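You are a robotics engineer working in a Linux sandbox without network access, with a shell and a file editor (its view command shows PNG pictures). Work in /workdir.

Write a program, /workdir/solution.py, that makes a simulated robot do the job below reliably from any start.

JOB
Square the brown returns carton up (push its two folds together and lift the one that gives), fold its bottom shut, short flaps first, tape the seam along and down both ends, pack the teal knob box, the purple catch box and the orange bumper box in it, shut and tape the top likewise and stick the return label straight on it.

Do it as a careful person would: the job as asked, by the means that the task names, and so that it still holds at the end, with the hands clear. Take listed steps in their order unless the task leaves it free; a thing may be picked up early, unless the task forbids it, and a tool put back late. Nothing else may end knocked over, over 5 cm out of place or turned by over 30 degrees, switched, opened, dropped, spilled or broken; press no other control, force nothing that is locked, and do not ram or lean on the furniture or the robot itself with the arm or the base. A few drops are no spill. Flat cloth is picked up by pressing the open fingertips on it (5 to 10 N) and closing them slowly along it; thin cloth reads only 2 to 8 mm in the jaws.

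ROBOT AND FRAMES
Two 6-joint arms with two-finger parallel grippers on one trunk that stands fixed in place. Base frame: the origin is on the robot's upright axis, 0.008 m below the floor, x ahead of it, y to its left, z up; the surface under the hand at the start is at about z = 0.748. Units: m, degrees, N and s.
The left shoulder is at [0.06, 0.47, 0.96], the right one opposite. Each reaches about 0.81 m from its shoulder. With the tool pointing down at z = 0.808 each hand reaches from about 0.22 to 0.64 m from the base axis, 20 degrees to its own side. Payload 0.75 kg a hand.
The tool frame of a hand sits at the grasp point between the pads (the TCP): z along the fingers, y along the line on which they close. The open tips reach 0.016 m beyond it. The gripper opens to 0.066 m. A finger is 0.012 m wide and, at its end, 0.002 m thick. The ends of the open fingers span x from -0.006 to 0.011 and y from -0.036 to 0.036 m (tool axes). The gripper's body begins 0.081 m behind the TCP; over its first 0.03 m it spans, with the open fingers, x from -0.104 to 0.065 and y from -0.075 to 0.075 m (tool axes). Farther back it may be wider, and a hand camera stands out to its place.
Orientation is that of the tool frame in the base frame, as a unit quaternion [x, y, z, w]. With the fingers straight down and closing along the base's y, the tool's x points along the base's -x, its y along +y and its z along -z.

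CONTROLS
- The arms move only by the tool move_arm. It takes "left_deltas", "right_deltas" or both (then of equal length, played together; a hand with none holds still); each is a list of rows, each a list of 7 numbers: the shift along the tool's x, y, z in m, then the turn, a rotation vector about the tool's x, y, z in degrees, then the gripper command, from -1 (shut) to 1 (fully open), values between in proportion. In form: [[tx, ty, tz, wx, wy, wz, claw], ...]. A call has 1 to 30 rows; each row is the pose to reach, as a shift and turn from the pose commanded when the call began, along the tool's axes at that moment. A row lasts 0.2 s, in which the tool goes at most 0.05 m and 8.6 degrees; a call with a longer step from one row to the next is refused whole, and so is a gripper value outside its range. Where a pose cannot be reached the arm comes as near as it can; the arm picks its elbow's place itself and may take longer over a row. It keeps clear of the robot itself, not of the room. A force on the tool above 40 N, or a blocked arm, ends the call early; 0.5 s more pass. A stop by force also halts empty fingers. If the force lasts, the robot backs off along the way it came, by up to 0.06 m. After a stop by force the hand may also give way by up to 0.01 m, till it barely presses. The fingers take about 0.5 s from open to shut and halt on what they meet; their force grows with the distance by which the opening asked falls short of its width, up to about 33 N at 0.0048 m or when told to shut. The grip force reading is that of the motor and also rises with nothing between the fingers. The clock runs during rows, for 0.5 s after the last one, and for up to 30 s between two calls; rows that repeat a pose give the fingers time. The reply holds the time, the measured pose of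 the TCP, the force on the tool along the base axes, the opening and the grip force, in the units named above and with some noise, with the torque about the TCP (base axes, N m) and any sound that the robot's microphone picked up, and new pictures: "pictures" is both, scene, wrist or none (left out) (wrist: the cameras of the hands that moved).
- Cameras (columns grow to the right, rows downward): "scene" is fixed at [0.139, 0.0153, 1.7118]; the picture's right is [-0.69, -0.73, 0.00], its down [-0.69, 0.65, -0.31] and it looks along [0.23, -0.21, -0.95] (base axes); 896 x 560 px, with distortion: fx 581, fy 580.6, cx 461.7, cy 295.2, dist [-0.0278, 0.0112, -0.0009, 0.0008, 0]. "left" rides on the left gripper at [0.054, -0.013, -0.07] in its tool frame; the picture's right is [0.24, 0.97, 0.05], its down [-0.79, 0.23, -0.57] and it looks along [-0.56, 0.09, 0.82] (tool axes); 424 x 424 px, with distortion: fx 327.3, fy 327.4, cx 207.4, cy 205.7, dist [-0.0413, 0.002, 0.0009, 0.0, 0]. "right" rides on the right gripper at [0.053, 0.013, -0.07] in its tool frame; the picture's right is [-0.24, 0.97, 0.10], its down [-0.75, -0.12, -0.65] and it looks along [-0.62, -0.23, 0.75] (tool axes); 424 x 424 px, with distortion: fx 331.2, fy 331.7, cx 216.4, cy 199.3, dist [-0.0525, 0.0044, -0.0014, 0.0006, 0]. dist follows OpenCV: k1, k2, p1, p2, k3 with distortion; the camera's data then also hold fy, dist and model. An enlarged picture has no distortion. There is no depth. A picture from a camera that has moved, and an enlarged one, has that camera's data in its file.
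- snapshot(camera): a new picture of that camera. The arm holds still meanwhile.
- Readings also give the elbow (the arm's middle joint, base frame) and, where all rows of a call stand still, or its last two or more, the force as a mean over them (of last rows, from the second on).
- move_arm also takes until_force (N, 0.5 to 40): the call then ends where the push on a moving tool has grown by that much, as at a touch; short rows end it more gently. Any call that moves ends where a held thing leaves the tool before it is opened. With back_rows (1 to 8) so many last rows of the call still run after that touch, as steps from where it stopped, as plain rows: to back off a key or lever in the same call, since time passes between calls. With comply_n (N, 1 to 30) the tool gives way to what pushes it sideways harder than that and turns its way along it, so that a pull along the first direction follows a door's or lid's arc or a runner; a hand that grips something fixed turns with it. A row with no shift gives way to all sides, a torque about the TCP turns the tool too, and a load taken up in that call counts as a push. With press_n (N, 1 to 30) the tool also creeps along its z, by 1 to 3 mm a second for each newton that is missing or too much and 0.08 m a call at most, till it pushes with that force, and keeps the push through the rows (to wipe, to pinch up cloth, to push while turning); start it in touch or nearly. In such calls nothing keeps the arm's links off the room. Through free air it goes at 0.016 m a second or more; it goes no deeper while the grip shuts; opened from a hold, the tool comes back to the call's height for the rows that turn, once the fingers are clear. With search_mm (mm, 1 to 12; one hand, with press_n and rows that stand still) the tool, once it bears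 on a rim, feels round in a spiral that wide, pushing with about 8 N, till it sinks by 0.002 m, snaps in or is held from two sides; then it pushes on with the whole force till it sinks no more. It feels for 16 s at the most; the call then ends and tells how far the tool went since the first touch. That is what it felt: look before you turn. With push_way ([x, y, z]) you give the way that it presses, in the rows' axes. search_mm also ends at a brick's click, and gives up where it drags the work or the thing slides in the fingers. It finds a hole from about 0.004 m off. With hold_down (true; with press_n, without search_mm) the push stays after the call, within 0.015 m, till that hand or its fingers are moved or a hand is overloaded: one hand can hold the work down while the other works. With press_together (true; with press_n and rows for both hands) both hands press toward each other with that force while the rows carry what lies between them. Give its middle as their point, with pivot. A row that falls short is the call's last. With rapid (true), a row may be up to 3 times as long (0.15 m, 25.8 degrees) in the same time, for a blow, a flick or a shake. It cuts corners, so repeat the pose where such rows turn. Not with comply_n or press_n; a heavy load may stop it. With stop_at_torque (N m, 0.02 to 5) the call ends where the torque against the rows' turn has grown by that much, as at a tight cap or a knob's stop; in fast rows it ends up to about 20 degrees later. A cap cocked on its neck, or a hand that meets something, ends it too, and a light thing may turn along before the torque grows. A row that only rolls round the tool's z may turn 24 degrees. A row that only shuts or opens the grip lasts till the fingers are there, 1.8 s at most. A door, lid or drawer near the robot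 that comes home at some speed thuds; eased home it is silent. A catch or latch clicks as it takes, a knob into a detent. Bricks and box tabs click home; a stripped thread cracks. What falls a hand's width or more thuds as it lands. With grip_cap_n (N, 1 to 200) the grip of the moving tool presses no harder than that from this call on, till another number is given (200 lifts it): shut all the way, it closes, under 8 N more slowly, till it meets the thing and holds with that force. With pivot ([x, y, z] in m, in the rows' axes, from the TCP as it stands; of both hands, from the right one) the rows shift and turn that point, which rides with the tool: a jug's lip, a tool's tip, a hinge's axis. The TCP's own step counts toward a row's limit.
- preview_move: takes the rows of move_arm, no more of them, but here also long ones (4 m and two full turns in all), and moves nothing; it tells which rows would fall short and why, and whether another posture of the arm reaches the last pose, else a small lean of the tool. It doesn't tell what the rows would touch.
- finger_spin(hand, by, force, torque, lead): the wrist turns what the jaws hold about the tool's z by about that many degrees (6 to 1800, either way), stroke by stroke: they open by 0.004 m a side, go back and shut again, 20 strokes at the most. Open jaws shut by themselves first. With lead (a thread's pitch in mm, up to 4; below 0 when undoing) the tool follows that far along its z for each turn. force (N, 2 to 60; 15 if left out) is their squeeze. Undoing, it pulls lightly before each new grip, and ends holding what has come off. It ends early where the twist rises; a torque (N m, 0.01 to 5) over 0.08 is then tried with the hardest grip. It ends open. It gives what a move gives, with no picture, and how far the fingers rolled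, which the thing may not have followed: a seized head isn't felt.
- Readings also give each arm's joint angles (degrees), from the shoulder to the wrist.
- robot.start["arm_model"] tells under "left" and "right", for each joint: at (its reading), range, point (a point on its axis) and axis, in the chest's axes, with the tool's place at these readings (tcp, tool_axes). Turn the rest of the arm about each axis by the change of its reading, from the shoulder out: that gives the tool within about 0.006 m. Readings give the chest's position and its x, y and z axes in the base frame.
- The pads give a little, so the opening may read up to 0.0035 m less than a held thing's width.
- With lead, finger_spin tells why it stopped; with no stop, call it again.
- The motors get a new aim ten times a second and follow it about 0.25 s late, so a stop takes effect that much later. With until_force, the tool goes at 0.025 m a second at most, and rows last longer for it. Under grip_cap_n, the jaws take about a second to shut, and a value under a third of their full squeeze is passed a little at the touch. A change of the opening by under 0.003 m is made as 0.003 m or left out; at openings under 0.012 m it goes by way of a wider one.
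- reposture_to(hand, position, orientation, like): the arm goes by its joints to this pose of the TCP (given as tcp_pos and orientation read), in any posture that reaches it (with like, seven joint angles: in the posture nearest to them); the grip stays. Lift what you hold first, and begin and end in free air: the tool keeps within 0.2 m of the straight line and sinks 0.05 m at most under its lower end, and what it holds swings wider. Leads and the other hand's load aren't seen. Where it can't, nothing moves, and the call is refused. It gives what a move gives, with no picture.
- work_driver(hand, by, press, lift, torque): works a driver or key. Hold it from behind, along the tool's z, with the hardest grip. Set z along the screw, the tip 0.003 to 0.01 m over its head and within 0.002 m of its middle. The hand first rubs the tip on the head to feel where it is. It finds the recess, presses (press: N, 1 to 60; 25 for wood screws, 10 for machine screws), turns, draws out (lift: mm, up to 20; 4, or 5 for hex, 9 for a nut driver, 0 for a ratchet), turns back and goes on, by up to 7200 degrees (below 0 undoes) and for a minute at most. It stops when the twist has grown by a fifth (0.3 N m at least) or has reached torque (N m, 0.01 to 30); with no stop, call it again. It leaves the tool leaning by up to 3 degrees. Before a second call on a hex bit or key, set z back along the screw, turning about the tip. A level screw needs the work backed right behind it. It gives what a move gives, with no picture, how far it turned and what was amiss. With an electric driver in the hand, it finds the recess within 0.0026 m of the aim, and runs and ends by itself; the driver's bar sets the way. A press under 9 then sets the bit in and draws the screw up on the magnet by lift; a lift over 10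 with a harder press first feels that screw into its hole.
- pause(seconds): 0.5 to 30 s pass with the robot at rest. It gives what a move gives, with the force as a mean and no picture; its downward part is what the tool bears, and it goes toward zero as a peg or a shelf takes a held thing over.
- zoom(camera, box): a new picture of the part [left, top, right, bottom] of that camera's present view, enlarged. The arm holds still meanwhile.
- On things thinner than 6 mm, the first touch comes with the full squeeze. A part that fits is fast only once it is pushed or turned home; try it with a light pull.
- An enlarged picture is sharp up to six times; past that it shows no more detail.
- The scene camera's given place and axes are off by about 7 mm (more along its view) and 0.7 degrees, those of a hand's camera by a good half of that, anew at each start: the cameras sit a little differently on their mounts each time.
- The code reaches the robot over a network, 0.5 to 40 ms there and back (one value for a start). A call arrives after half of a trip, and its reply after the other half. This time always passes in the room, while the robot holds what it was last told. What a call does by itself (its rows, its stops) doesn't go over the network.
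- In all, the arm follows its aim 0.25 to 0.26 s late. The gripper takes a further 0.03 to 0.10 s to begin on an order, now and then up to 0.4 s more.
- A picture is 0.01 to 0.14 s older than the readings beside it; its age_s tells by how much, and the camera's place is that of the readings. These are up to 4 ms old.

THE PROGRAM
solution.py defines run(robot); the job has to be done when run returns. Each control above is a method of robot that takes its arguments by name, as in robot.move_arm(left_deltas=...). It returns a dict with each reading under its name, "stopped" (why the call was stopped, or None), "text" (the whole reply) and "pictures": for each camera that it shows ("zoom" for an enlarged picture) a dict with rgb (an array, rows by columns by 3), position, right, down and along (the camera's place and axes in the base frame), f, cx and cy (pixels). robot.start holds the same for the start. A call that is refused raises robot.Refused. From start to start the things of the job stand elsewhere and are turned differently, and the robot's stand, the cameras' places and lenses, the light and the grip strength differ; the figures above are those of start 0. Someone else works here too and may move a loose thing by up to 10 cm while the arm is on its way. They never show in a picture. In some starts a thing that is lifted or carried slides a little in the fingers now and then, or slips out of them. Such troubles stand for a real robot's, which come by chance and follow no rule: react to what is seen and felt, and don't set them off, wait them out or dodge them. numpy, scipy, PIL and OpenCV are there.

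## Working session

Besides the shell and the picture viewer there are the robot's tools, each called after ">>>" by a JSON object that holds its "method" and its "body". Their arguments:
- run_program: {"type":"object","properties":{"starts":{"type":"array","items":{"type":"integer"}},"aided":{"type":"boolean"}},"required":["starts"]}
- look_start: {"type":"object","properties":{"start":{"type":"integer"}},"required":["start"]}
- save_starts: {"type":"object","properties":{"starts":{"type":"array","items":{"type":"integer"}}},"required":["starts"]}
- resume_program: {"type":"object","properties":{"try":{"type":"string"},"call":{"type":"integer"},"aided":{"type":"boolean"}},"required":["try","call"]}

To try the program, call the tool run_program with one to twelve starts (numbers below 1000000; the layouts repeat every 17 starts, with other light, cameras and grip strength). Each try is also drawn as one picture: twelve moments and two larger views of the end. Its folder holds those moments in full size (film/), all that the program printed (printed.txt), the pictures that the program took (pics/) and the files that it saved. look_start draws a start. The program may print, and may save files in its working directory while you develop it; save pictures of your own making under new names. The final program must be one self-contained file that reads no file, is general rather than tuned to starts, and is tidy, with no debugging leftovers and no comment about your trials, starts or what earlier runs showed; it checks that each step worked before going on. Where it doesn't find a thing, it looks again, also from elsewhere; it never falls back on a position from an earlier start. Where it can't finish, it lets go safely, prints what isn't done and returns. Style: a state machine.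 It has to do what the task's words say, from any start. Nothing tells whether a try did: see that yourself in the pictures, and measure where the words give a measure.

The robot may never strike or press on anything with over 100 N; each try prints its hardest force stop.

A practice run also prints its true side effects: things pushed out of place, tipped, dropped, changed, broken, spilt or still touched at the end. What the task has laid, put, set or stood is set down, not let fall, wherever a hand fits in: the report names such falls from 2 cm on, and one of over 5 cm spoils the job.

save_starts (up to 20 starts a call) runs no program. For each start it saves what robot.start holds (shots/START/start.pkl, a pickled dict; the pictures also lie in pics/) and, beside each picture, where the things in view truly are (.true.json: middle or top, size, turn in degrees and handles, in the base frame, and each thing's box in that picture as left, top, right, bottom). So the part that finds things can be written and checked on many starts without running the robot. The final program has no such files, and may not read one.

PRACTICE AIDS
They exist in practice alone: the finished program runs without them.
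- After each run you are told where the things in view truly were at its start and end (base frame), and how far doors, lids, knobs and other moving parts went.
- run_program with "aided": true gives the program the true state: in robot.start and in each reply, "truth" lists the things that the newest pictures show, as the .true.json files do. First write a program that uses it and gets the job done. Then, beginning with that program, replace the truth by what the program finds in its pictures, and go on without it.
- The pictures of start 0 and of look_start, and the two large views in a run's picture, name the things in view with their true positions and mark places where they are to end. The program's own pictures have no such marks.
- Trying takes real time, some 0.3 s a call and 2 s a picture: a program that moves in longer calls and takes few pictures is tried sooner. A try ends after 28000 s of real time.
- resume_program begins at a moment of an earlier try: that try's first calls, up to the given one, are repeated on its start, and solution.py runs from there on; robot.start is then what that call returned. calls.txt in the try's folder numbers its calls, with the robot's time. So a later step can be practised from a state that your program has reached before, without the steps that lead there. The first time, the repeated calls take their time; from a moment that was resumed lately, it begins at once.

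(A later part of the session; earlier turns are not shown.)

```bash
cd /workdir && cat src/p6_bench.py
```

```text
# ---------------------------------------------------------------- the opened carton

CARTON, TABLE = "carton", "table"
LYING, BOTTOM_UP, UPRIGHT = 90, 0, 180  # its postures, by its roll about its length
FAR_END, LEFT_SIDE, NEAR_END, RIGHT_SIDE = SIDES = range(4)  # a quarter turn apart
SHORT_FLAPS, LONG_FLAPS = [FAR_END, NEAR_END], [RIGHT_SIDE, LEFT_SIDE]
END_FACE = HALF_LENGTH + BOARD
TAPE_HALF = vec(END_FACE, 0.024, 0.0003)


class Carton:
    """The opened carton: x, y, yaw, table height, corner angle and its four upper flaps' angles.

    While it lies on a long wall, x and y are those of that wall's middle.
    """

    def __init__(self, posture, params, taped=False):
        self.posture, self.params, self.taped = posture, params, taped
        self.yaw, self.corner, self.flaps = params[2], params[4], params[5:]
        self.along, self.across = heading(self.yaw), heading(self.yaw + 90)
        self.centre, self.axes = pose_of(params)
        if posture == LYING:
            self.axes = self.axes @ turn(0, 90)
            self.centre += BOARD * Z + HALF_WIDTH * self.axes @ heading(self.corner)
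        else:
            self.centre += (HALF_HEIGHT + BOARD / 2 + FLAP * (posture == BOTTOM_UP)) * Z

    def with_params(self, params):
        return Carton(self.posture, params, self.taped)

    def with_flaps(self, sides, angle):
        return self.with_params(np.r_[self.params[:5], np.where(np.isin(SIDES, sides), angle, self.flaps)])

    def part_way(self, other, share):
        """The carton as it is, on a share of the way to another's place."""
        return self.with_params(np.r_[(self.params + share * (other.params - self.params))[:3], self.params[3:]])

    def toward(self, other, share, height):
        """The centre, at a height, and the yaw on a share of the way to another's place."""
        x, y, yaw = self.part_way(other, share).params[:3]
        return vec(x, y, height), yaw

    def top(self, along=0.0, across=0.0, up=0.0):
        """A point, from the middle of the upper face as it is when shut."""
        return self.centre + self.axes @ vec(along, across, up + HALF_HEIGHT + BOARD / 2)

    def footprint(self, spare=0.02):
        """The space that it takes up when standing, with some to spare."""
        return Slab(self.centre, self.axes, vec(END_FACE + spare, HALF_WIDTH + spare, 0.2))

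    def hinge(self, side):
        """The middle of an upper flap's crease, and axes whose x points out of the carton."""
        if side in LONG_FLAPS:
            middle, axes, height = HALF_WIDTH * heading(self.corner + 90 * side - 90), turn(2, 90 * side), HALF_HEIGHT
        else:
            middle, axes = HALF_LENGTH * heading(90 * side), turn(2, self.corner + 90 * side - 90)
            height = HALF_HEIGHT - BOARD
        return self.centre + self.axes @ (middle + axes @ vec(BOARD / 2, 0, height)), self.axes @ axes

    def outline(self):
        parts = [sheet_outline(Slab(self.top(up=0.002), self.axes, TAPE_HALF), (9, 2))] * self.taped
        for side in SIDES:
            hinge, axes = self.hinge(side)
            short = side in SHORT_FLAPS
            length, height, count = (HALF_WIDTH, HALF_HEIGHT - BOARD, 9) if short else (HALF_LENGTH, HALF_HEIGHT, 11)
            flap, bent = vec(BOARD / 2, length - BOARD * short, FLAP / 2), axes @ turn(1, -self.flaps[side])
            wall = Slab(hinge - height * axes[:, 2], axes, vec(BOARD / 2, length, height))
            parts += [slab_outline(wall, (0, count * (self.posture == UPRIGHT), 6)),
                      slab_outline(Slab(hinge + FLAP / 2 * bent[:, 2], bent, flap), (0, count, 7))]
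            if self.posture != UPRIGHT:
                parts.append(slab_outline(Slab(hinge - (2 * height + FLAP / 2) * axes[:, 2], axes, flap), (0, count, 4)))
        return assemble(parts)

    @property
    def slabs(self):
        return self.outline.slabs

    @property
    def looseness(self):
        """What a mishap may have changed in its shape."""
        if self.taped:
            return {}
        return {"corners": range(15, 125, 5)} if self.posture == LYING else {"flaps": np.flatnonzero(self.flaps < FOLDED)}

    def sighted(self, views, others, flaps=(), corners=()):
        """The carton as the views show it, and how well they do (0: not at all).

        The flaps named may be at any angle, and its corner angle any of those given.
        """
        fitter = Fitter(lambda params: self.with_params(params).outline, views, others)
        leeway = vec(0.01, 0.01, 4, 0, 3, *[3 * (self.posture != LYING and not self.taped)] * 4)

        def swept(params, index, values):
            return fitter.search([np.r_[params[:index], value, params[index + 1:]] for value in values], blur=0.002)[0]

        def settled(params):
            for side in flaps:
                params = swept(params, 5 + side, range(-12, 115, 3))
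            return fitter.refine(params, leeway)

        starts = [np.r_[self.params[:4], corner, self.flaps] for corner in corners or [self.corner]]
        fit = settled(fitter.locate(starts, leeway, 0.024, (-3, 0, 3)) if corners else fitter.refine(self.params, leeway))
        for radius, turns, step in ((0.01, (-3, 0, 3), 0.003), (0.03, (-8, -4, 0, 4, 8), 0.005), (0.14, range(-36, 37, 4), 0.008)):
            squared = [np.r_[fit[:4], 90, fit[5:]]] * bool(abs(fit[4] - 90) > 5)
            other = fitter.locate([fit, *squared], leeway, radius, turns, step, 2)
            if fitter.support(other) > fitter.support(fit) + fitter.doubt(other):
                fit = settled(other)
        LOG("carton", fit, fitter.support(fit))
        return self.with_params(fit), fitter.support(fit) * (fitter.support(fit) > 0.18)


# ---------------------------------------------------------------- the bench

SURVEY_JOINTS = {
    LEFT: [(-60, 15, 107, 77, 42, 29), (-53, 12, 93, 13, 60, -63), (-40, 9, 110, -44, 31, -23),
           (-14, -10, 139, -84, 29, -105), (-31, 29, 60, -59, 60, -119), (-17, 28, 62, -53, 76, -13),
           (-10, 2, 114, -37, 82, -2)],
    RIGHT: [(22, -23, 142, -52, 29, -72), (51, 25, 97, -82, 75, -54), (41, 18, 89, -9, 61, 67),
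            (14, 14, 78, 45, 61, 120), (35, 24, 72, 16, 67, 33), (5, 20, 81, 59, 87, -2),
            (10, -30, 150, 78, 39, -5)]}


def block(low, high):
    return Slab((vec(*low) + high) / 2, np.eye(3), (vec(*high) - low) / 2)


def easiest(choices, *ratings):
    """The first choice that is easy by all ratings, else the first whose worst rating is about the best; with that rating."""
    best, best_ease = None, -np.inf
    for choice in choices:
        ease, to_beat = np.inf, best_ease + 0.04
        for rate in ratings:
            if ease > to_beat:
                ease = min(ease, rate(choice))
        if ease > to_beat:
            best, best_ease = choice, ease
        if best_ease >= 0.6:
            break
    return best, best_ease


def alike(params, other, leeway=1):
    """Whether two places of a thing are much the same."""
    return np.linalg.norm((params - other)[:3] / (0.02, 0.02, 10)) < leeway


def bearing(hand, point):
    """The azimuth of a point from a hand's shoulder."""
    return azimuth_of(point - SHOULDER[hand])


class Bench:
    """What is known of the table and the things on it, and the looking that keeps it true."""

    def __init__(self, mover):
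        self.mover, self.eyes = mover, Eyes(mover)
        self.things = things_of_the_job()
        self.table = self.edge = self.own_area = None
        self.views = []  # of the latest look
        self.rivals = []  # how else the carton may have ended up, should the present step go wrong
        mover.obstacles["unknown"] = [block((0.1, -1, 0), (1.3, 1, 0.86)), block((0.6, -1, 0), (1.3, 1, 1))]

    def others(self, *names):
        return [slab for other in self.things if other not in names for slab in self.mover.obstacles.get(other, [])]

    def room(self, slabs, names):
        """The least gap between some slabs and the things named."""
        points = np.vstack([self.things[name].outline.points for name in names])
        return min(distance_to(slab, points).min() for slab in slabs)

    def box_ease(self, slabs):
        """Rates a space as easy if no box is in it, else as fairly so, since boxes can be moved."""
        return 0.61 - 0.08 * sum(self.room(slabs, [name]) < 0.002 for name in BOXES)

    def note(self, name, thing=None):
        """Records where a thing now is."""
        self.things[name] = thing or self.things[name]
        self.mover.obstacles[name] = self.things[name].slabs
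        if name == CARTON:
            self.mover.obstacles.pop(FLAT, None)

    def survey(self, attempt):
        """Looks at the table from all round, calibrates the arms and cameras and finds the things.

        Each further attempt adds views from other places to those of the last one.
        """
        views = self.views = self.views[-17:]
        aside = 8 * sin(80 * attempt) * vec(1, 0, 0, 0, 0, 1)
        for pair in zip(*SURVEY_JOINTS.values()):
            self.mover.travel(hold=2, **{h: [Waypoint(*forward(h, aside + q), OPEN)] for h, q in zip(HANDS, pair)})
            views += [self.eyes.wrist(hand) for hand in HANDS]
        self.park()
        views += [self.eyes.scene(vec(0.47, y, 0.75), 0.29) for y in (0.22, -0.1, -0.42)]
        self.table = table_height(self.eyes.calibrate(views))
        DUMP("survey", views)
        for name, thing in self.things.items():
            thing.params = None
            if not thing.find(views, self.table, self.others(name)):
                raise Setback(f"the {name} was not found")
            self.note(name)
        foot, facing = self.things[GUIDE].pose
        self.edge = min(table_edge(views, self.table, self.others(GUN)), foot[0] - 0.33,
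                        *(self.things[name].outline.points[:, 0].min() for name in BOXES))
        corners = np.vstack([thing.outline.points[:, :2] for thing in self.things.values()])
        self.own_area = cv2.convexHull(np.vstack([corners, corners * (0, 1) + (self.edge, 0)]).astype(np.float32))
        border = max(self.things[name].params[1] for name in BOXES) + 0.06
        self.mover.obstacles[TABLE] = [block((0.15, -1, 0), (1.3, 1, self.table))]
        self.mover.obstacles["unknown"] = [
            placed(Slab(LEAFLET.centre - 0.05 * LEAFLET.axes[:, 2], LEAFLET.axes, vec(0.15, 0.25, 0.05)), foot, facing),
            block((0.15, border, 0), (1.3, 1, self.table + 0.03)),
            block(self.things[LABEL].pose[0] + (-0.03, 0.08, 0), (1.3, 1, self.table + 0.08)),
            block(foot + (-0.05, 0.55, 0), (1.3, 1, self.table + 0.27)),
            block((foot[0] + 0.2, -1, 0), (1.3, 1, self.table + 0.3))]

    def park(self, hands=HANDS):
        """Folds arms back to where they hide least of the table from the scene camera."""
        spots = level_grid((0.28, -0.6), (0.76, 0.36), 0.75, 0.05)
        goals = {}
        for hand in hands:
            arm = self.mover.arms[hand]
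            choices = [vec(waist * MIRROR[hand][0], -35, 125, 0, 80, 0) for waist in range(0, -121, -20)]
            q = min(choices, key=lambda q: behind_balls(self.eyes.overview.place, spots, *arm.balls(q)).sum())
            if rows_apart(q, arm.q) > 2:
                goals[hand] = [Waypoint(*forward(hand, q), arm.claw, bend=1)]
        self.mover.travel(**goals)

    def watch(self, target, hands=HANDS, aside=0, facing=Z):
        """Draws hands back to where their cameras show a place on a face and they hardly hide it."""
        around = target + level_grid((-0.12, -0.12), (0.13, 0.13), 0, 0.04)
        goals = {}
        for hand in hands:
            arm = self.mover.arms[hand]

            def cost(waypoint):
                slant = max(0.55 - unit(waypoint.place + waypoint.axes @ CAMERA_PLACE - target) @ facing, 0)
                q = inverse(hand, waypoint.place, waypoint.axes)
                hidden = behind_balls(self.eyes.overview.place, around, *arm.balls(q)).mean()
                return 2 * hidden + 3 * slant + abs((q - arm.q) / JOINT_STEP).max() / 60 - self.mover.ease(hand, [waypoint])

            choices = []
            for swing, pitch, distance in itertools.product((-35, -15, 5, 25), (36, 48, 60), (0.3, 0.4, 0.5)):
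                azimuth = bearing(hand, target) - MIRROR[hand][0] * (swing + aside)
                axes = aim(azimuth, pitch + 34)
                choices.append(Waypoint(target - distance * aim(azimuth, pitch)[:, 2] - axes @ CAMERA_PLACE, axes, OPEN))
            if self.mover.ease(hand, best := [min(choices, key=cost)]) > 0:
                goals[hand] = best
        self.mover.travel(hold=2, **goals)

    def middle(self, name):
        thing = self.things[name]
        return thing.top() if name == CARTON else np.mean([slab.centre for slab in thing.slabs], axis=0)

    def glance(self, name, hands, **loose):
        """Whether a thing is found in what the scene camera and some hands' cameras now show."""
        thing = self.things[name]
        views = [self.eyes.scene(self.middle(name), 0.3 if name in (FLAT, CARTON, GUN) else 0.2)]
        self.views = views = views + [self.eyes.wrist(hand) for hand in hands]
        DUMP(name.split()[0], views, thing=thing.params, posture=getattr(thing, "posture", None), taped=getattr(thing, "taped", None), others=self.others(name), loose=loose)
        if name == CARTON:
            thing, support = thing.sighted(views, self.others(name), **loose)
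        else:
            support = thing.find(views, self.table, self.others(name))
        if support:
            self.note(name, thing)
        return support > 0

    def look(self, name, hands=HANDS, step_back=False, **loose):
        """Sees where a thing now is; from other places too, where the present views fail or surprise."""
        known, expected = self.things[name], self.things[name].params
        for attempt in range(step_back, 4):
            if attempt > step_back:
                hands = self.mover.empty(HANDS)
            if attempt:
                self.watch(self.middle(name), hands, (0, 0, -20, 20)[attempt])
            if self.glance(name, hands, **loose) and (attempt or alike(self.things[name].params, expected)):
                return self.things[name]
            known.params = expected
            self.note(name, known)
        raise Setback(f"the {name} was not found")

    def approach(self, name, plan, watching=()):
        """Brings the hands to the start of a plan, made anew as long as the thing is seen to have moved.

        `plan` gives a list of waypoints for each hand; the last such plan is returned.
        A hand that has no part in it is parked, unless it is watching.
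        """
        paths = plan()
        for _ in range(4):
            self.park(self.mover.empty(set(HANDS) - {*paths, *watching}))
            self.mover.travel(hold=2, **paths)
            expected, last_paths = self.things[name].params, paths
            found = self.look(name, self.mover.empty([*paths, *watching])).params
            paths = plan()
            if all(self.mover.arms[hand].ready_for(path) for hand, path in paths.items()):
                return paths
            if alike(found, expected, 0.15):
                return last_paths
        raise Setback(f"the {name} does not stay in one place")

    def find_carton(self):
        """Looks which of its possible postures the carton has after a mishap."""
        guesses = [self.things[CARTON], *self.rivals] if CARTON in self.things else self.rivals
        if not guesses:
            return
        hands, middle = self.mover.empty(HANDS), guesses[-1].centre
        self.watch(middle, hands)
        views = [self.eyes.scene(middle, 0.35), *map(self.eyes.wrist, hands)]
        others = self.others(CARTON, FLAT)
        carton, support = max((guess.sighted(views, others, **guess.looseness) for guess in guesses), key=lambda fit: fit[1])
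        flat = self.things[FLAT]
        if guesses[0].posture == LYING and not guesses[0].taped and flat.find(views, self.table, others) > support:
            self.things.pop(CARTON, None)
            self.mover.obstacles.pop(CARTON, None)
            self.note(FLAT)
        else:
            require(support, "the carton was not found")
            self.note(CARTON, carton)
        self.rivals = []

    def lift(self, hand, cargo, height):
        """Makes sure that a hand has got hold of a thing, and lifts it."""
        self.mover.arms[hand].cargo = cargo
        self.mover.check_hold(hand)
        del self.mover.obstacles[cargo.name]
        start = self.mover.arms[hand].waypoint
        rises = ([moved(start, 0.015 * Z), moved(start, 0.035 * Z + by), moved(start, height * Z + by)]
                 for by in [NOUGHT] + [0.025 * heading(way) for way in range(0, 360, 45) if cargo.name in BOXES])
        self.mover.go(0.08, **{hand: easiest(rises, lambda path: self.mover.ease(hand, path[2:]))[0]})
        self.mover.check_hold(hand)

    def free_hands(self):
        """Sets the carton down, notes what has been dropped, and takes the hands up out of the work."""
        mover = self.mover
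        carrying = [hand for hand in HANDS if mover.arms[hand].cargo.name == CARTON and mover.holding(hand)]
        if carrying:
            mover.let_down(carrying)
        for hand, arm in mover.arms.items():
            mover.anchor(hand)
            name = arm.cargo.name
            if name and not mover.holding(hand):
                if name != CARTON:
                    place, axes = arm.pose
                    self.things[name].params = np.r_[(place + axes @ arm.cargo.centre)[:2], self.things[name].params[2:]]
                arm.cargo = EMPTY
                self.note(name)
            if arm.cargo is EMPTY:
                mover.shift(**{hand: 0.008 * Z})
                mover.grip(hand, OPEN if mover.opening(hand) > 0.001 else SHUT, grip_cap_n=200)
        for hand, arm in mover.arms.items():
            backs = [moved(arm.waypoint, 0.005 * Z - by * arm.pose[1][:, 2] * (arm.cargo is EMPTY)) for by in (0.05, 0.02)]
            rises = [[back, moved(back, up * Z)] for back in backs for up in (0.01, 0.03, 0.07, 0.12, 0.17)]
            if mover.clearance(hand, arm.q) < SAFE_GAP:
                mover.go(0.08, **{hand: easiest(rises, lambda path: mover.ease(hand, path[1:]))[0]})
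```

```bash
cd /workdir && sed -n 1,260p src/p7_carton.py
```

```text
# ---------------------------------------------------------------- opening the carton

SHEET = Slab(HALF_WIDTH * X, np.eye(3), vec(HALF_WIDTH + HALF_LENGTH, HALF_HEIGHT + FLAP, 0.015))
LEFT_OF_SHEET = Slab(-HALF_LENGTH * X, np.eye(3), vec(0.046, HALF_HEIGHT + FLAP, 0.045))
FLAT_CORNER = 2
# Corner angles with the force between the folds; then with the push on the upper fold, along and down.
SQUEEZE = [(2, 3), (2, 18), (6, 18), (18, 14), (30, 11), (45, 8), (60, 6.5), (72, 6), (80, 6)]
OVERFOLD = [(82, 6, 17), (95, 4, 16), (105, 2.5, 12), (115, 2, 9), (125, 2, 7), (136, 2.5, 6)]
EASE_OFF = [(120, 2, 2), (105, 1.5, 1), (90, 0, 0), (78, 0, 0)]


def folds(params, corner):
    """The lying carton's low left fold and its right one, at a corner angle."""
    origin, axes = pose_of(params)
    low = origin + axes @ vec(-HALF_LENGTH, 0, BOARD)
    return low, low + 2 * axes @ vec(HALF_LENGTH + HALF_WIDTH * cos(corner), 0, HALF_WIDTH * sin(corner))


def slid(params, by):
    return np.r_[params[:2] + by[:2], params[2:]]


def squeeze_path(hand, params, start, offset, swing, pitch):
    """Down beside a fold, then against it and along with it as the carton opens from a corner angle."""
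    along, across = heading(params[2]), heading(params[2] + 90)
    reach = np.linalg.norm((folds(params, start)[1] - SHOULDER[RIGHT])[:2])
    path = []
    for corner, force in SQUEEZE:
        corner = max(corner, start)
        low, high = folds(params, corner)
        push = min(force, MOST_LAG * JOINT_STIFFNESS[0] / reach ** 2) * unit(high - low)
        if hand == LEFT:
            place = low + offset * across - (0.006 + BOARD * sin(corner)) * along - 0.0025 * Z
            path.append(Waypoint(place, aim(params[2] + swing, pitch, -90), SHUT, 0.35 * push * (1, 1, 0) - min(1.5 * force, 7) * Z))
        else:
            axes = aim(params[2] + 180 + swing, np.interp(corner, (10, 80), (pitch, 74)))
            path.append(Waypoint(high + offset * across + 0.003 * axes[:, 0], axes, -0.4, -push))
    beside = moved(path[0], 0.006 * along if hand == RIGHT else 0.003 * Z - 0.001 * along)
    return [moved(beside, 0.1 * Z), moved(beside, 0.03 * Z), beside] + path


def best_squeeze(mover, params, corner, ignore=()):
    """Paths for both hands with the flat carton at a place, and how easy they are."""
    styles = {LEFT: itertools.product((0, -0.02, 0.02), (0, 15), (52, 57, 62, 45)),
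              RIGHT: itertools.product((0, -0.02, 0.02), (0,), (62, 70, 78))}
    paths, eases = {}, {}
    for hand in HANDS:
        paths[hand], eases[hand] = easiest(
            (squeeze_path(hand, params, corner, *style) for style in styles[hand]),
            lambda path: mover.ease(hand, path[2::3], (FLAT, CARTON, TABLE, *ignore)))
    return paths, min(eases.values())


def opening_room(mover, params):
    """The space on the table that must be free of boxes for the carton to be opened at a place."""
    (paths, ease), (free_paths, free_ease) = (best_squeeze(mover, params, FLAT_CORNER, ignore) for ignore in ((), BOXES))
    hand = (paths if ease >= min(free_ease, 0.4) else free_paths)[LEFT][3]
    origin, axes = pose_of(params)
    balls = zip(*arm_balls(LEFT, inverse(LEFT, hand.place, hand.axes), SHUT))
    return ([placed(slab, origin, axes) for slab in (SHEET, LEFT_OF_SHEET)]
            + [Slab(centre, axes, np.full(3, radius)) for centre, radius in balls if centre[2] - radius < origin[2] + 0.05])


def place_to_open(bench):
    """The flat carton's parameters at the nearest place where both hands get at its folds."""
    params = bench.things[FLAT].params

    def at(slab, by):
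        return [placed(slab, *pose_of(slid(params, by)))]

    def slide_ease(by):
        rooms = [bench.room(at(SHEET, share * by), FIXTURES) for share in (0, 0.5, 1)]
        free = params[0] + by[0] > bench.edge + 0.09 and min(rooms) >= min(rooms[0], 0.006)
        return 1 if free or not by.any() else -9

    def pinch_ease(by):
        tube, standing = (Carton(posture, np.r_[slid(params, by)[:4], 90, 0, 0, 0, 0]) for posture in (LYING, BOTTOM_UP))
        return easiest(PINCH_STYLES[::3], lambda style: bench.mover.ease(
            style[0], pinch_path(tube, standing, *style[1:])[:4], (FLAT, *BOXES)))[1] + 0.3

    shifts = [length * heading(way) for length in (0.015, 0.03, 0.05, 0.07, 0.1, 0.13) for way in range(270, -90, -20)]
    return slid(params, easiest(
        [NOUGHT] + shifts, slide_ease, lambda by: bench.room(at(LEFT_OF_SHEET, by), FIXTURES) / 0.01 - 0.7,
        lambda by: best_squeeze(bench.mover, slid(params, by), FLAT_CORNER, BOXES)[1],
        lambda by: bench.box_ease(opening_room(bench.mover, slid(params, by))), pinch_ease)[0])


def drag_flat(bench, goal):
    """The open right fingertips press on the flat carton and slide it."""
    flat = bench.things[FLAT]

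    def drag_path(pitch):
        origin, axes = flat.pose
        by = pose_of(goal)[0] - origin
        place = origin + axes @ vec(HALF_WIDTH, 0, FOLD_HEIGHT + BOARD)
        down = Waypoint(place, aim(bearing(RIGHT, place), pitch), OPEN, -8 * Z)
        return [moved(down, 0.1 * Z), moved(down, 0.005 * Z), down, down._replace(force=3 * unit(by) - 8 * Z),
                Waypoint(place + by, down.axes, OPEN, 3 * unit(by) - 8 * Z), moved(down, by), moved(down, by + 0.06 * Z)]

    bench.mover.go(0.06, **bench.approach(FLAT, lambda: {RIGHT: easiest(
        map(drag_path, (80, 90, 100, 65)), lambda path: bench.mover.ease(RIGHT, path, (FLAT, TABLE)))[0]}))
    flat.params = goal
    bench.note(FLAT)


def pop_open(bench, higher):
    """Pushes the two folds together and lifts the right one until the carton stands nearly square.

    The right fingertips must meet their fold at just its height, or by so much `higher`.
    """
    mover = bench.mover
    name = CARTON if CARTON in bench.things else FLAT

    def plan():
        params = bench.things[name].params
        return best_squeeze(mover, params, params[4] if name == CARTON else FLAT_CORNER)[0]

    def go(speed, part):
        mover.go(speed, **{hand: path[part] for hand, path in paths.items()})
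        TRACE(mover, bench, True)
        return mover.closing_in()

    paths = bench.approach(name, plan)
    bench.rivals = [Carton(LYING, np.r_[bench.things[name].params[:4], 88, 0, 0, 0, 0])]
    height = paths[RIGHT][3].place[2] + higher
    for _ in range(4):
        go(0.07, slice(1, 3))
        go(0.02, slice(3, 4))
        miss = mover.true_pose(RIGHT)[0][2] - height
        LOG("  miss", miss)
        if abs(miss) < 0.0008:
            break
        paths[RIGHT][2:5] = [waypoint._replace(place=waypoint.place - 0.8 * miss * Z) for waypoint in paths[RIGHT][2:5]]
        go(0.04, slice(2, 3))
    inward = unit(paths[RIGHT][4].force)
    slack = (mover.error(RIGHT) @ inward) * inward
    paths[RIGHT][4:6] = [waypoint._replace(place=waypoint.place + slack) for waypoint in paths[RIGHT][4:6]]
    squeezed = go(0.04, slice(4, 5))
    require(squeezed < 0.02, "a finger has slipped over its fold")
    go(0.006, slice(5, 6))
    require(-0.005 < go(0.03, slice(6, 8)) - squeezed < 0.02, "the carton has not opened")
    bench.note(CARTON, bench.rivals.pop())
    go(0.05, slice(8, None))


def overfold(bench):
    """With the right fingers in the upper fold, bends the creases on so far that they spring back to square."""
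    mover = bench.mover
    carton, start = bench.things[CARTON], mover.arms[RIGHT].waypoint

    def held(corner, push, down):
        by = folds(carton.params, corner)[1] - folds(carton.params, SQUEEZE[-1][0])[1]
        return Waypoint(start.place + by, start.axes, start.claw, -push * carton.along - down * Z)

    mover.go(right=[held(*OVERFOLD[0])])
    mover.go(left=[moved(mover.arms[LEFT].waypoint, up * Z - back * carton.along)
                   for up, back in ((0.01, 0.004), (0.07, 0.03), (0.15, 0.14))])
    TRACE(mover, bench, True)
    for step in OVERFOLD[1:]:
        mover.go(0.05, right=[held(*step)])
        TRACE(mover, bench, step[0] in (105, 136))
    mover.wait(20)
    mover.go(0.05, right=[held(*step) for step in EASE_OFF])
    mover.shift(right=0.05 * Z + 0.02 * carton.along)
    bench.look(CARTON, step_back=True, corners=range(20, 110, 5))


# ---------------------------------------------------------------- carrying and turning it

SLIDE_FORCE, CLAMP_FORCE, CLAMP_OPENING = 6, 10, 0.056
WALL_STYLES = {LEFT: [(azimuth, pitch, sense) for pitch in (50, 30, 15) for azimuth in (-60, -85, -40) for sense in (1, -1)],
               RIGHT: [(azimuth, pitch, sense) for pitch in (35, 45, 25, 60) for azimuth in (90, 115) for sense in (1, -1)]}
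PINCH_STYLES = [(hand, slant, sense, on_way) for hand, slants in ((RIGHT, (15, 25, 0, 40, 52)), (LEFT, (-55, -40)))
                for slant in slants for sense in (-1, 1) for on_way in (0.5, 1, 0)]
SWING_OUT = 0.035  # how far the foot of a carton that is stood up may hang out to its left side


def pinch_path(carton, goal, slant, sense, on_way, side=LEFT_SIDE):
    """The way of a hand that takes the carton by a long flap, lifts it, swings it up if it lies, and sets it down."""
    hinge, axes = carton.hinge(side)
    fingers = carton.axes @ vec(-sin(slant), 0, -cos(slant))
    hand, dipped = (frame(fingers - dip * Z, sense * axes[:, 0]) for dip in (0, 0.3 * (carton.posture == LYING)))
    pinch = hinge + (FLAP - 0.022) * axes[:, 2] - hand @ PAD_MIDDLE
    stations = [(0, carton.centre[2] + 0.055, 0), (on_way / 2, goal.centre[2] + 0.03, 0.05)]
    stations += [(on_way, goal.centre[2] + 0.05, share) for share in (0.1, 0.3, 0.5, 0.7, 0.9)]
    stations += [(1, goal.centre[2] + up, share) for up, share in ((0.045, 0.92), (0.008, 0.95), (0, 1))]
    path = [Waypoint(pinch - back * dipped[:, 2] + up * Z, dipped, 0.2)
            for back, up in ((0.034 / cos(slant), 0.04), (0.034 / cos(slant), -0.004), (0, 0.002))]
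    for way, height, share in stations:
        centre, yaw = carton.toward(goal, way, height)
        turned = turn(2, yaw - carton.yaw) @ to_matrix(share * (goal.posture - carton.posture) * carton.along)
        path.append(Waypoint(centre + turned @ (pinch - carton.centre), turned @ hand, SHUT))
    return path + [moved(path[-1], 0.036 * Z)._replace(claw=0.2)]


def best_pinch(mover, carton, goal, ignore=()):
    sides = [LEFT_SIDE] if carton.posture == LYING else [side for side in LONG_FLAPS if carton.flaps[side] < UNFOLDED]
    (hand, path), ease = easiest(((hand, pinch_path(carton, goal, *style, side)) for hand, *style in PINCH_STYLES for side in sides),
                                 lambda way: mover.ease(*way, (FLAT, CARTON, *ignore)))
    return {hand: path}, ease


def standing_ease(bench, carton):
    """Rates a place for the carton by its distance from the table's edge, the robot and what must stay where it is."""
    back = carton.centre - abs(carton.axes[0]) @ carton.footprint(0).half * X
    return min((carton.centre[0] - bench.edge - 0.08) / 0.04, (back - SHOULDER_PLATE.centre - SHOULDER_PLATE.half)[0] / 0.02,
               bench.room([carton.footprint()], FIXTURES) / 0.02)


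def nearest_stand(bench, near, posture, yaws, room, *eases):
    """The carton standing at a free place, as near to another (x, y, yaw) as the work there allows.

    For a place, `yaws` gives the ways to turn it, `room` the slabs that the work takes up and `eases` how easy it is.
    """
    grid = itertools.product(np.arange(0.3, 0.56, 0.015), np.arange(-0.29, -0.05, 0.015))
    spots = [near] + [vec(x, y, yaw) for x, y in grid for yaw in yaws(vec(x, y, 0))]
    spots.sort(key=lambda spot: np.linalg.norm((spot - near) / (1, 1, 500)))
    stand, rating = easiest((Carton(posture, vec(*spot, bench.table, 90, 0, 0, 0, 0)) for spot in spots),
                            functools.partial(standing_ease, bench), lambda carton: bench.box_ease(room(carton)), *eases)
    LOG("spot", stand.params[:3], rating)
    require(rating > 0, "there is no good place for the carton")
    return stand


def next_stand(bench, goal):
    """The goal if one hand can carry the carton there, else a place on the way."""
    def ease(carton, stand):
        swung = stand.with_params(slid(stand.params, SWING_OUT * stand.across * (carton.posture == LYING)))
        return min(best_pinch(bench.mover, carton, stand, BOXES)[1], bench.room([swung.footprint()], FIXTURES) / 0.02)

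    carton = bench.things[CARTON]
    LOG("pinch", ease(carton, goal))
    if ease(carton, goal) > (0.45 if carton.posture == LYING else 0.1):
        return goal
    return nearest_stand(bench, goal.params[:3], goal.posture, lambda _: (-50, -80), lambda stand: [stand.footprint()],
                         functools.partial(ease, carton), lambda stand: ease(stand, goal) + 0.4)


def carry_by_flap(bench, goal):
    """Stands the open carton at a place with one hand; between two, the bare tube would fold up."""
    mover = bench.mover
    (hand, path), = bench.approach(CARTON, lambda: best_pinch(mover, bench.things[CARTON], goal)[0]).items()
    mover.go(0.07, **{hand: path[1:3]})
    mover.grip(hand, SHUT, grip_cap_n=200)
    bench.rivals = [goal.with_params(np.r_[goal.params[:5], bench.things[CARTON].flaps])]
    bench.lift(hand, Cargo(CARTON, BOARD, 0, NO_BALLS), 0.05)
    mover.go(0.1, **{hand: path[3:-1]})
    mover.check_hold(hand)
    mover.grip(hand, path[-1].claw)
    mover.arms[hand].cargo = EMPTY
    bench.note(CARTON, bench.rivals[0])
    mover.go(**{hand: path[-1:]})
    bench.look(CARTON, step_back=True)
    bench.rivals = []


def fingers_on(point, inward, wish, sense):
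    """The pose of shut fingers on a face, leaning from `inward` toward the direction wished for.

    Their tips hold best with the whole edge on the face, so they lean about that edge.
```

```bash
cd /workdir && sed -n 260,475p src/p7_carton.py
```

```text
    Their tips hold best with the whole edge on the face, so they lean about that edge.
    """
    edge = unit(np.cross(inward, wish))
    along = to_matrix(45 * edge) @ inward
    axes = frame(along, sense * np.cross(along, edge))
    return point - axes @ PAD_MIDDLE, axes


def on_wall(side, centre, yaw, force, azimuth, pitch, sense):
    inward = -heading(yaw + 90 * side)
    depth = END_FACE if side in SHORT_FLAPS else HALF_WIDTH + BOARD
    return Waypoint(*fingers_on(centre - (depth + 0.002) * inward, inward, aim(azimuth, pitch)[:, 2], sense), SHUT, force * inward)


def in_and_out(path):
    """A path on which a hand bears on a wall, with the way up to the wall and away from it."""
    first, last = (moved(waypoint, -0.02 * unit(waypoint.force)) for waypoint in (path[0], path[-1]))
    return [moved(first, 0.07 * Z - 0.02 * unit(path[0].force)), first, moved(path[0], NOUGHT), *path,
            moved(path[-1], NOUGHT), moved(last, 0.01 * Z), moved(last, 0.06 * Z - 0.01 * unit(path[-1].force))]


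def sliding_path(hand, style, carton, goal, walls):
    """The way of a hand that bears on its wall while the carton is slid over the table."""
    return in_and_out([on_wall(walls[hand], *carton.toward(goal, share, carton.centre[2]), SLIDE_FORCE, *style)
                       for share in (0, 0.5, 1)])


def turning_path(hand, style, carton):
    """The way of a hand that bears on an end wall while the carton is lifted, turned over and set down.

    The shut right fingers are a pivot. The open left ones drive the roll; they hold only when about square to the wall.
    """
    foot = carton.params[[0, 1, 3]]
    stations = [(carton.centre[2] - foot[2], 0, 0, force) for force in (3, 7, CLAMP_FORCE)]
    stations += [(0.175, share, 0, CLAMP_FORCE) for share in np.linspace(0, 1, 9)]
    stations += [(HALF_HEIGHT + up, 1, dip, CLAMP_FORCE) for up, dip in ((0.047, 0), (0.004, 20))]
    path = []
    for height, share, dip, force in stations:
        if hand == RIGHT:
            path.append(on_wall(FAR_END, foot + height * Z, carton.yaw, force, *style))
        else:
            axes = aim(carton.yaw, dip, 180 * share - 90)
            point = foot + height * Z - (END_FACE + 0.002) * carton.along + CLAMP_OPENING / 2 * (Z + aim(carton.yaw, dip)[:, 0])
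            path.append(Waypoint(point - axes @ PAD_MIDDLE, axes, claw_for(CLAMP_OPENING), force * carton.along))
    return in_and_out(path)


def best_pair(mover, way, *details, ignore=()):
    """Paths of a kind for both hands on opposite walls, and how easy they are."""
    paths, eases = {}, {}
    for hand in HANDS:
        styles = WALL_STYLES[hand][:1] if hand == LEFT and way is turning_path else WALL_STYLES[hand]
        paths[hand], eases[hand] = easiest((way(hand, style, *details) for style in styles),
                                           lambda path: mover.ease(hand, path, (FLAT, CARTON, *ignore)))
    return paths, min(eases.values())


def best_slide(mover, carton, goal, ignore=()):
    """Paths for both hands on the end walls or, failing that, on the long ones; and how easy they are."""
    return easiest((best_pair(mover, sliding_path, carton, goal, dict(zip(HANDS, walls)), ignore=ignore)
                    for walls in ((NEAR_END, FAR_END), (LEFT_SIDE, RIGHT_SIDE))), lambda pair: pair[1] + 0.3)[0]


def next_stage(mover, carton, goal, ignore=()):
    """The goal if one slide takes the carton there, else a place on the way; and how easy the slides are."""
    return easiest((carton.part_way(goal, share) for share in (1, 0.7, 0.4, 0.2)),
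                   lambda stage: 3 * best_slide(mover, carton, stage, ignore)[1],
                   lambda stage: 3 * best_slide(mover, stage, goal, ignore)[1])


def sliding_room(carton, goal):
    """The space on the table that the carton sweeps when it is slid."""
    return [carton.part_way(goal, share).footprint() for share in (0.5, 1)]


def turning_room(carton):
    """The space on the table that the carton and the hands take up when it is turned over."""
    return [carton.footprint(), Slab(carton.top(-0.065), carton.axes, vec(END_FACE + 0.11, 0.035, 0.2))]


def turning_spot(bench, carton):
    """The carton at the nearest place to which both hands can slide it and where they can turn it over."""
    return nearest_stand(bench, carton.params[:3], BOTTOM_UP, lambda _: (-55, -67, -80),
                         lambda spot: sliding_room(carton, spot) + turning_room(spot),
                         lambda spot: best_pair(bench.mover, turning_path, spot, ignore=BOXES)[1],
                         lambda spot: next_stage(bench.mover, carton, spot, BOXES)[1] / 2.5)


def carry_between(bench, paths, checks):
    """Takes the carton between the hands to its last rival, making sure of the hold after some numbers of waypoints."""
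    mover = bench.mover

    def go(speed, start, end=None):
        mover.go(speed, **{hand: path[start:end] for hand, path in paths.items()})

    go(0.08, 1, 2)
    go(0.04, 2, 4)
    for hand in HANDS:
        mover.arms[hand].cargo = Cargo(CARTON, mover.opening(hand), 0, NO_BALLS)
    for start, end in zip((4, *checks), checks):
        if mover.closing_in() <= 0.02:
            go(0.07, start, end)
            TRACE(mover, bench, True)
    for hand in HANDS:
        mover.arms[hand].cargo = EMPTY
    require(mover.closing_in() <= 0.02, "the carton has slipped out of the hands")
    bench.note(CARTON, bench.rivals[-1])
    go(0.06, -3)
    bench.look(CARTON, step_back=True)
    bench.rivals = []


def slide(bench, goal):
    """Takes the carton between both hands and slides it to a place, or as far toward it as they reach."""
    stage, _ = next_stage(bench.mover, bench.things[CARTON], goal)
    paths = bench.approach(CARTON, lambda: best_slide(bench.mover, bench.things[CARTON], stage)[0])
    bench.rivals = [stage]
    carry_between(bench, paths, (5, 6))


def turn_over(bench):
    """Takes the carton between both hands and sets it down the other way up."""
    paths = bench.approach(CARTON, lambda: best_pair(bench.mover, turning_path, bench.things[CARTON])[0])
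    place = bench.things[CARTON].params[:4]
    bench.rivals = [Carton(LYING, np.r_[place, [90] * 5], taped=True), Carton(UPRIGHT, np.r_[place, 90, 0, 0, 0, 0])]
    carry_between(bench, paths, (6, 7, 11, 15, 17))


# ---------------------------------------------------------------- folding its flaps

UNFOLDED, HALF_FOLDED, FOLDED = 10, 38, 83  # least angles at which a flap rests once it is bent, folded and creased
LEVEL = 88  # a short flap that rests higher may jam the first long one
CREASED = {FAR_END: FOLDED, NEAR_END: 68}  # what is enough, as the near flap can be held down


def fold_path(carton, side, tilt, roll):
    """The shut fingertips press on a flap's edge, draw it inward along its arc and let it rise again.

    Fingers that must be tilted outward to reach the edge are set upright on the way.
    """
    hinge, axes = carton.hinge(side)
    out, start = axes[:, 0], min(carton.flaps[side], 60)

    def on_edge(angle):
        hand = aim(azimuth_of(out), 90 - np.interp(angle, (0, 50), (tilt, min(tilt, 0))), roll)
        tip = hinge + axes @ turn(1, -angle) @ vec(BOARD / 2, 0, FLAP) + np.interp(angle, (35, 80), (0, 0.003)) * out
        force = -np.interp(angle, (20, 60), (11, 4.2)) * Z - np.interp(angle - start, (0, 10, 35), (0, 2.5, 0)) * out
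        return Waypoint(tip - hand @ PAD_MIDDLE, hand, SHUT, force)

    path = [on_edge(angle) for angle in np.linspace(start, 98 if side in SHORT_FLAPS else 95, 10)]
    return [moved(path[0], 0.025 * Z), moved(path[0], 0.005 * Z), *path,
            *(moved(on_edge(angle), up * Z) for angle, up in ((70, 0), (50, 0.002), (45, 0.035)))]


def crease_path(carton, side, lean):
    """The open fingers go down astride an end wall, along its flap's arc, and pinch the flap against it."""
    hinge, axes = carton.hinge(side)
    out = axes[:, 0]
    hand = frame(0.27 * out + lean * carton.across - Z, -carton.along)
    middle = hinge - 0.014 * out + 0.025 * carton.across
    return [Waypoint(middle + height * Z + outward * out, hand, claw) for height, outward, claw in
            ((0.1, 0.016, OPEN), (0.046, 0.016, OPEN), (0.026, 0.005, OPEN), (0.005, 0.001, OPEN), (-0.02, 0, OPEN),
             (-0.03, 0, 0.4), (-0.038, 0.003, 0.1))]


def holding_path(carton):
    """The left fingertips hold the near flap down, beside the way of the first long one."""
    down = Waypoint(carton.top(-0.078, 0.03, -0.009), aim(carton.yaw - 6, 35), SHUT, -2 * Z)
    return [moved(down, 0.06 * Z - 0.05 * carton.along), moved(down, 0.025 * Z), down]


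def best_fold(mover, carton, side):
    paths = (fold_path(carton, side, tilt, roll) for tilt in (0, -6, 6, -12, 10, 14, 18, 22) for roll in (180, 0))
    return easiest(paths, lambda path: mover.ease(RIGHT, path[::2], (FLAT, CARTON)) + 0.15)


def fold_flap(bench, side):
    mover = bench.mover
    helpers = [LEFT] * bool(side == LONG_FLAPS[0] and bench.things[CARTON].flaps[NEAR_END] < LEVEL)
    holds = bench.approach(CARTON, lambda: {RIGHT: best_fold(mover, bench.things[CARTON], side)[0],
                                            **dict.fromkeys(helpers, holding_path(bench.things[CARTON]))})
    path = holds.pop(RIGHT)
    if helpers:
        mover.go(0.05, left=holds[LEFT])
    mover.go(0.05, 2, right=path[:2])
    LOG("  hover", mover.error(RIGHT), path[0].axes[2, 2])
    path = [waypoint._replace(place=waypoint.place - 0.8 * mover.error(RIGHT)) for waypoint in path]
    mover.go(0.05, 2, right=path[1:3])
    TRACE(mover, bench, True, bench.things[CARTON].top())
    require(mover.error(RIGHT)[2] > -0.007 or bench.things[CARTON].flaps[side] > 5, "the fingers have missed a flap's edge")
    for part in (path[3:6], path[6:12], path[12:]):
        mover.go(0.05, 2, right=part)
        TRACE(mover, bench, True, bench.things[CARTON].top())
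    bench.note(CARTON, bench.things[CARTON].with_flaps([side], 48))
    if helpers:
        mover.go(0.08, left=holds[LEFT][::-1])
    require(bench.look(CARTON, step_back=True, flaps=[side]).flaps[side] >= HALF_FOLDED, "a flap has sprung back")


def crease_flap(bench, side):
    """Creases a folded short flap; returns the angle at which it then rests."""
    mover = bench.mover
    path = bench.approach(CARTON, lambda: {RIGHT: easiest(
        (crease_path(bench.things[CARTON], side, lean) for lean in (0.2, 0.35)),
        lambda path: mover.ease(RIGHT, path, [CARTON]))[0]})[RIGHT]
    mover.go(0.05, 0, right=path)
    with contextlib.suppress(Setback):  # the robot takes the flap's giving way for a lost hold
        mover.grip(RIGHT, -0.35, 4)
    mover.wait(1.5)
    TRACE(mover, bench, True, path[0].place)
    mover.grip(RIGHT, path[-2].claw, 1)
    mover.go(0.05, right=path[-2::-1])
    bench.note(CARTON, bench.things[CARTON].with_flaps([side], 92))
    return bench.look(CARTON, step_back=True, flaps=[side]).flaps[side]
```

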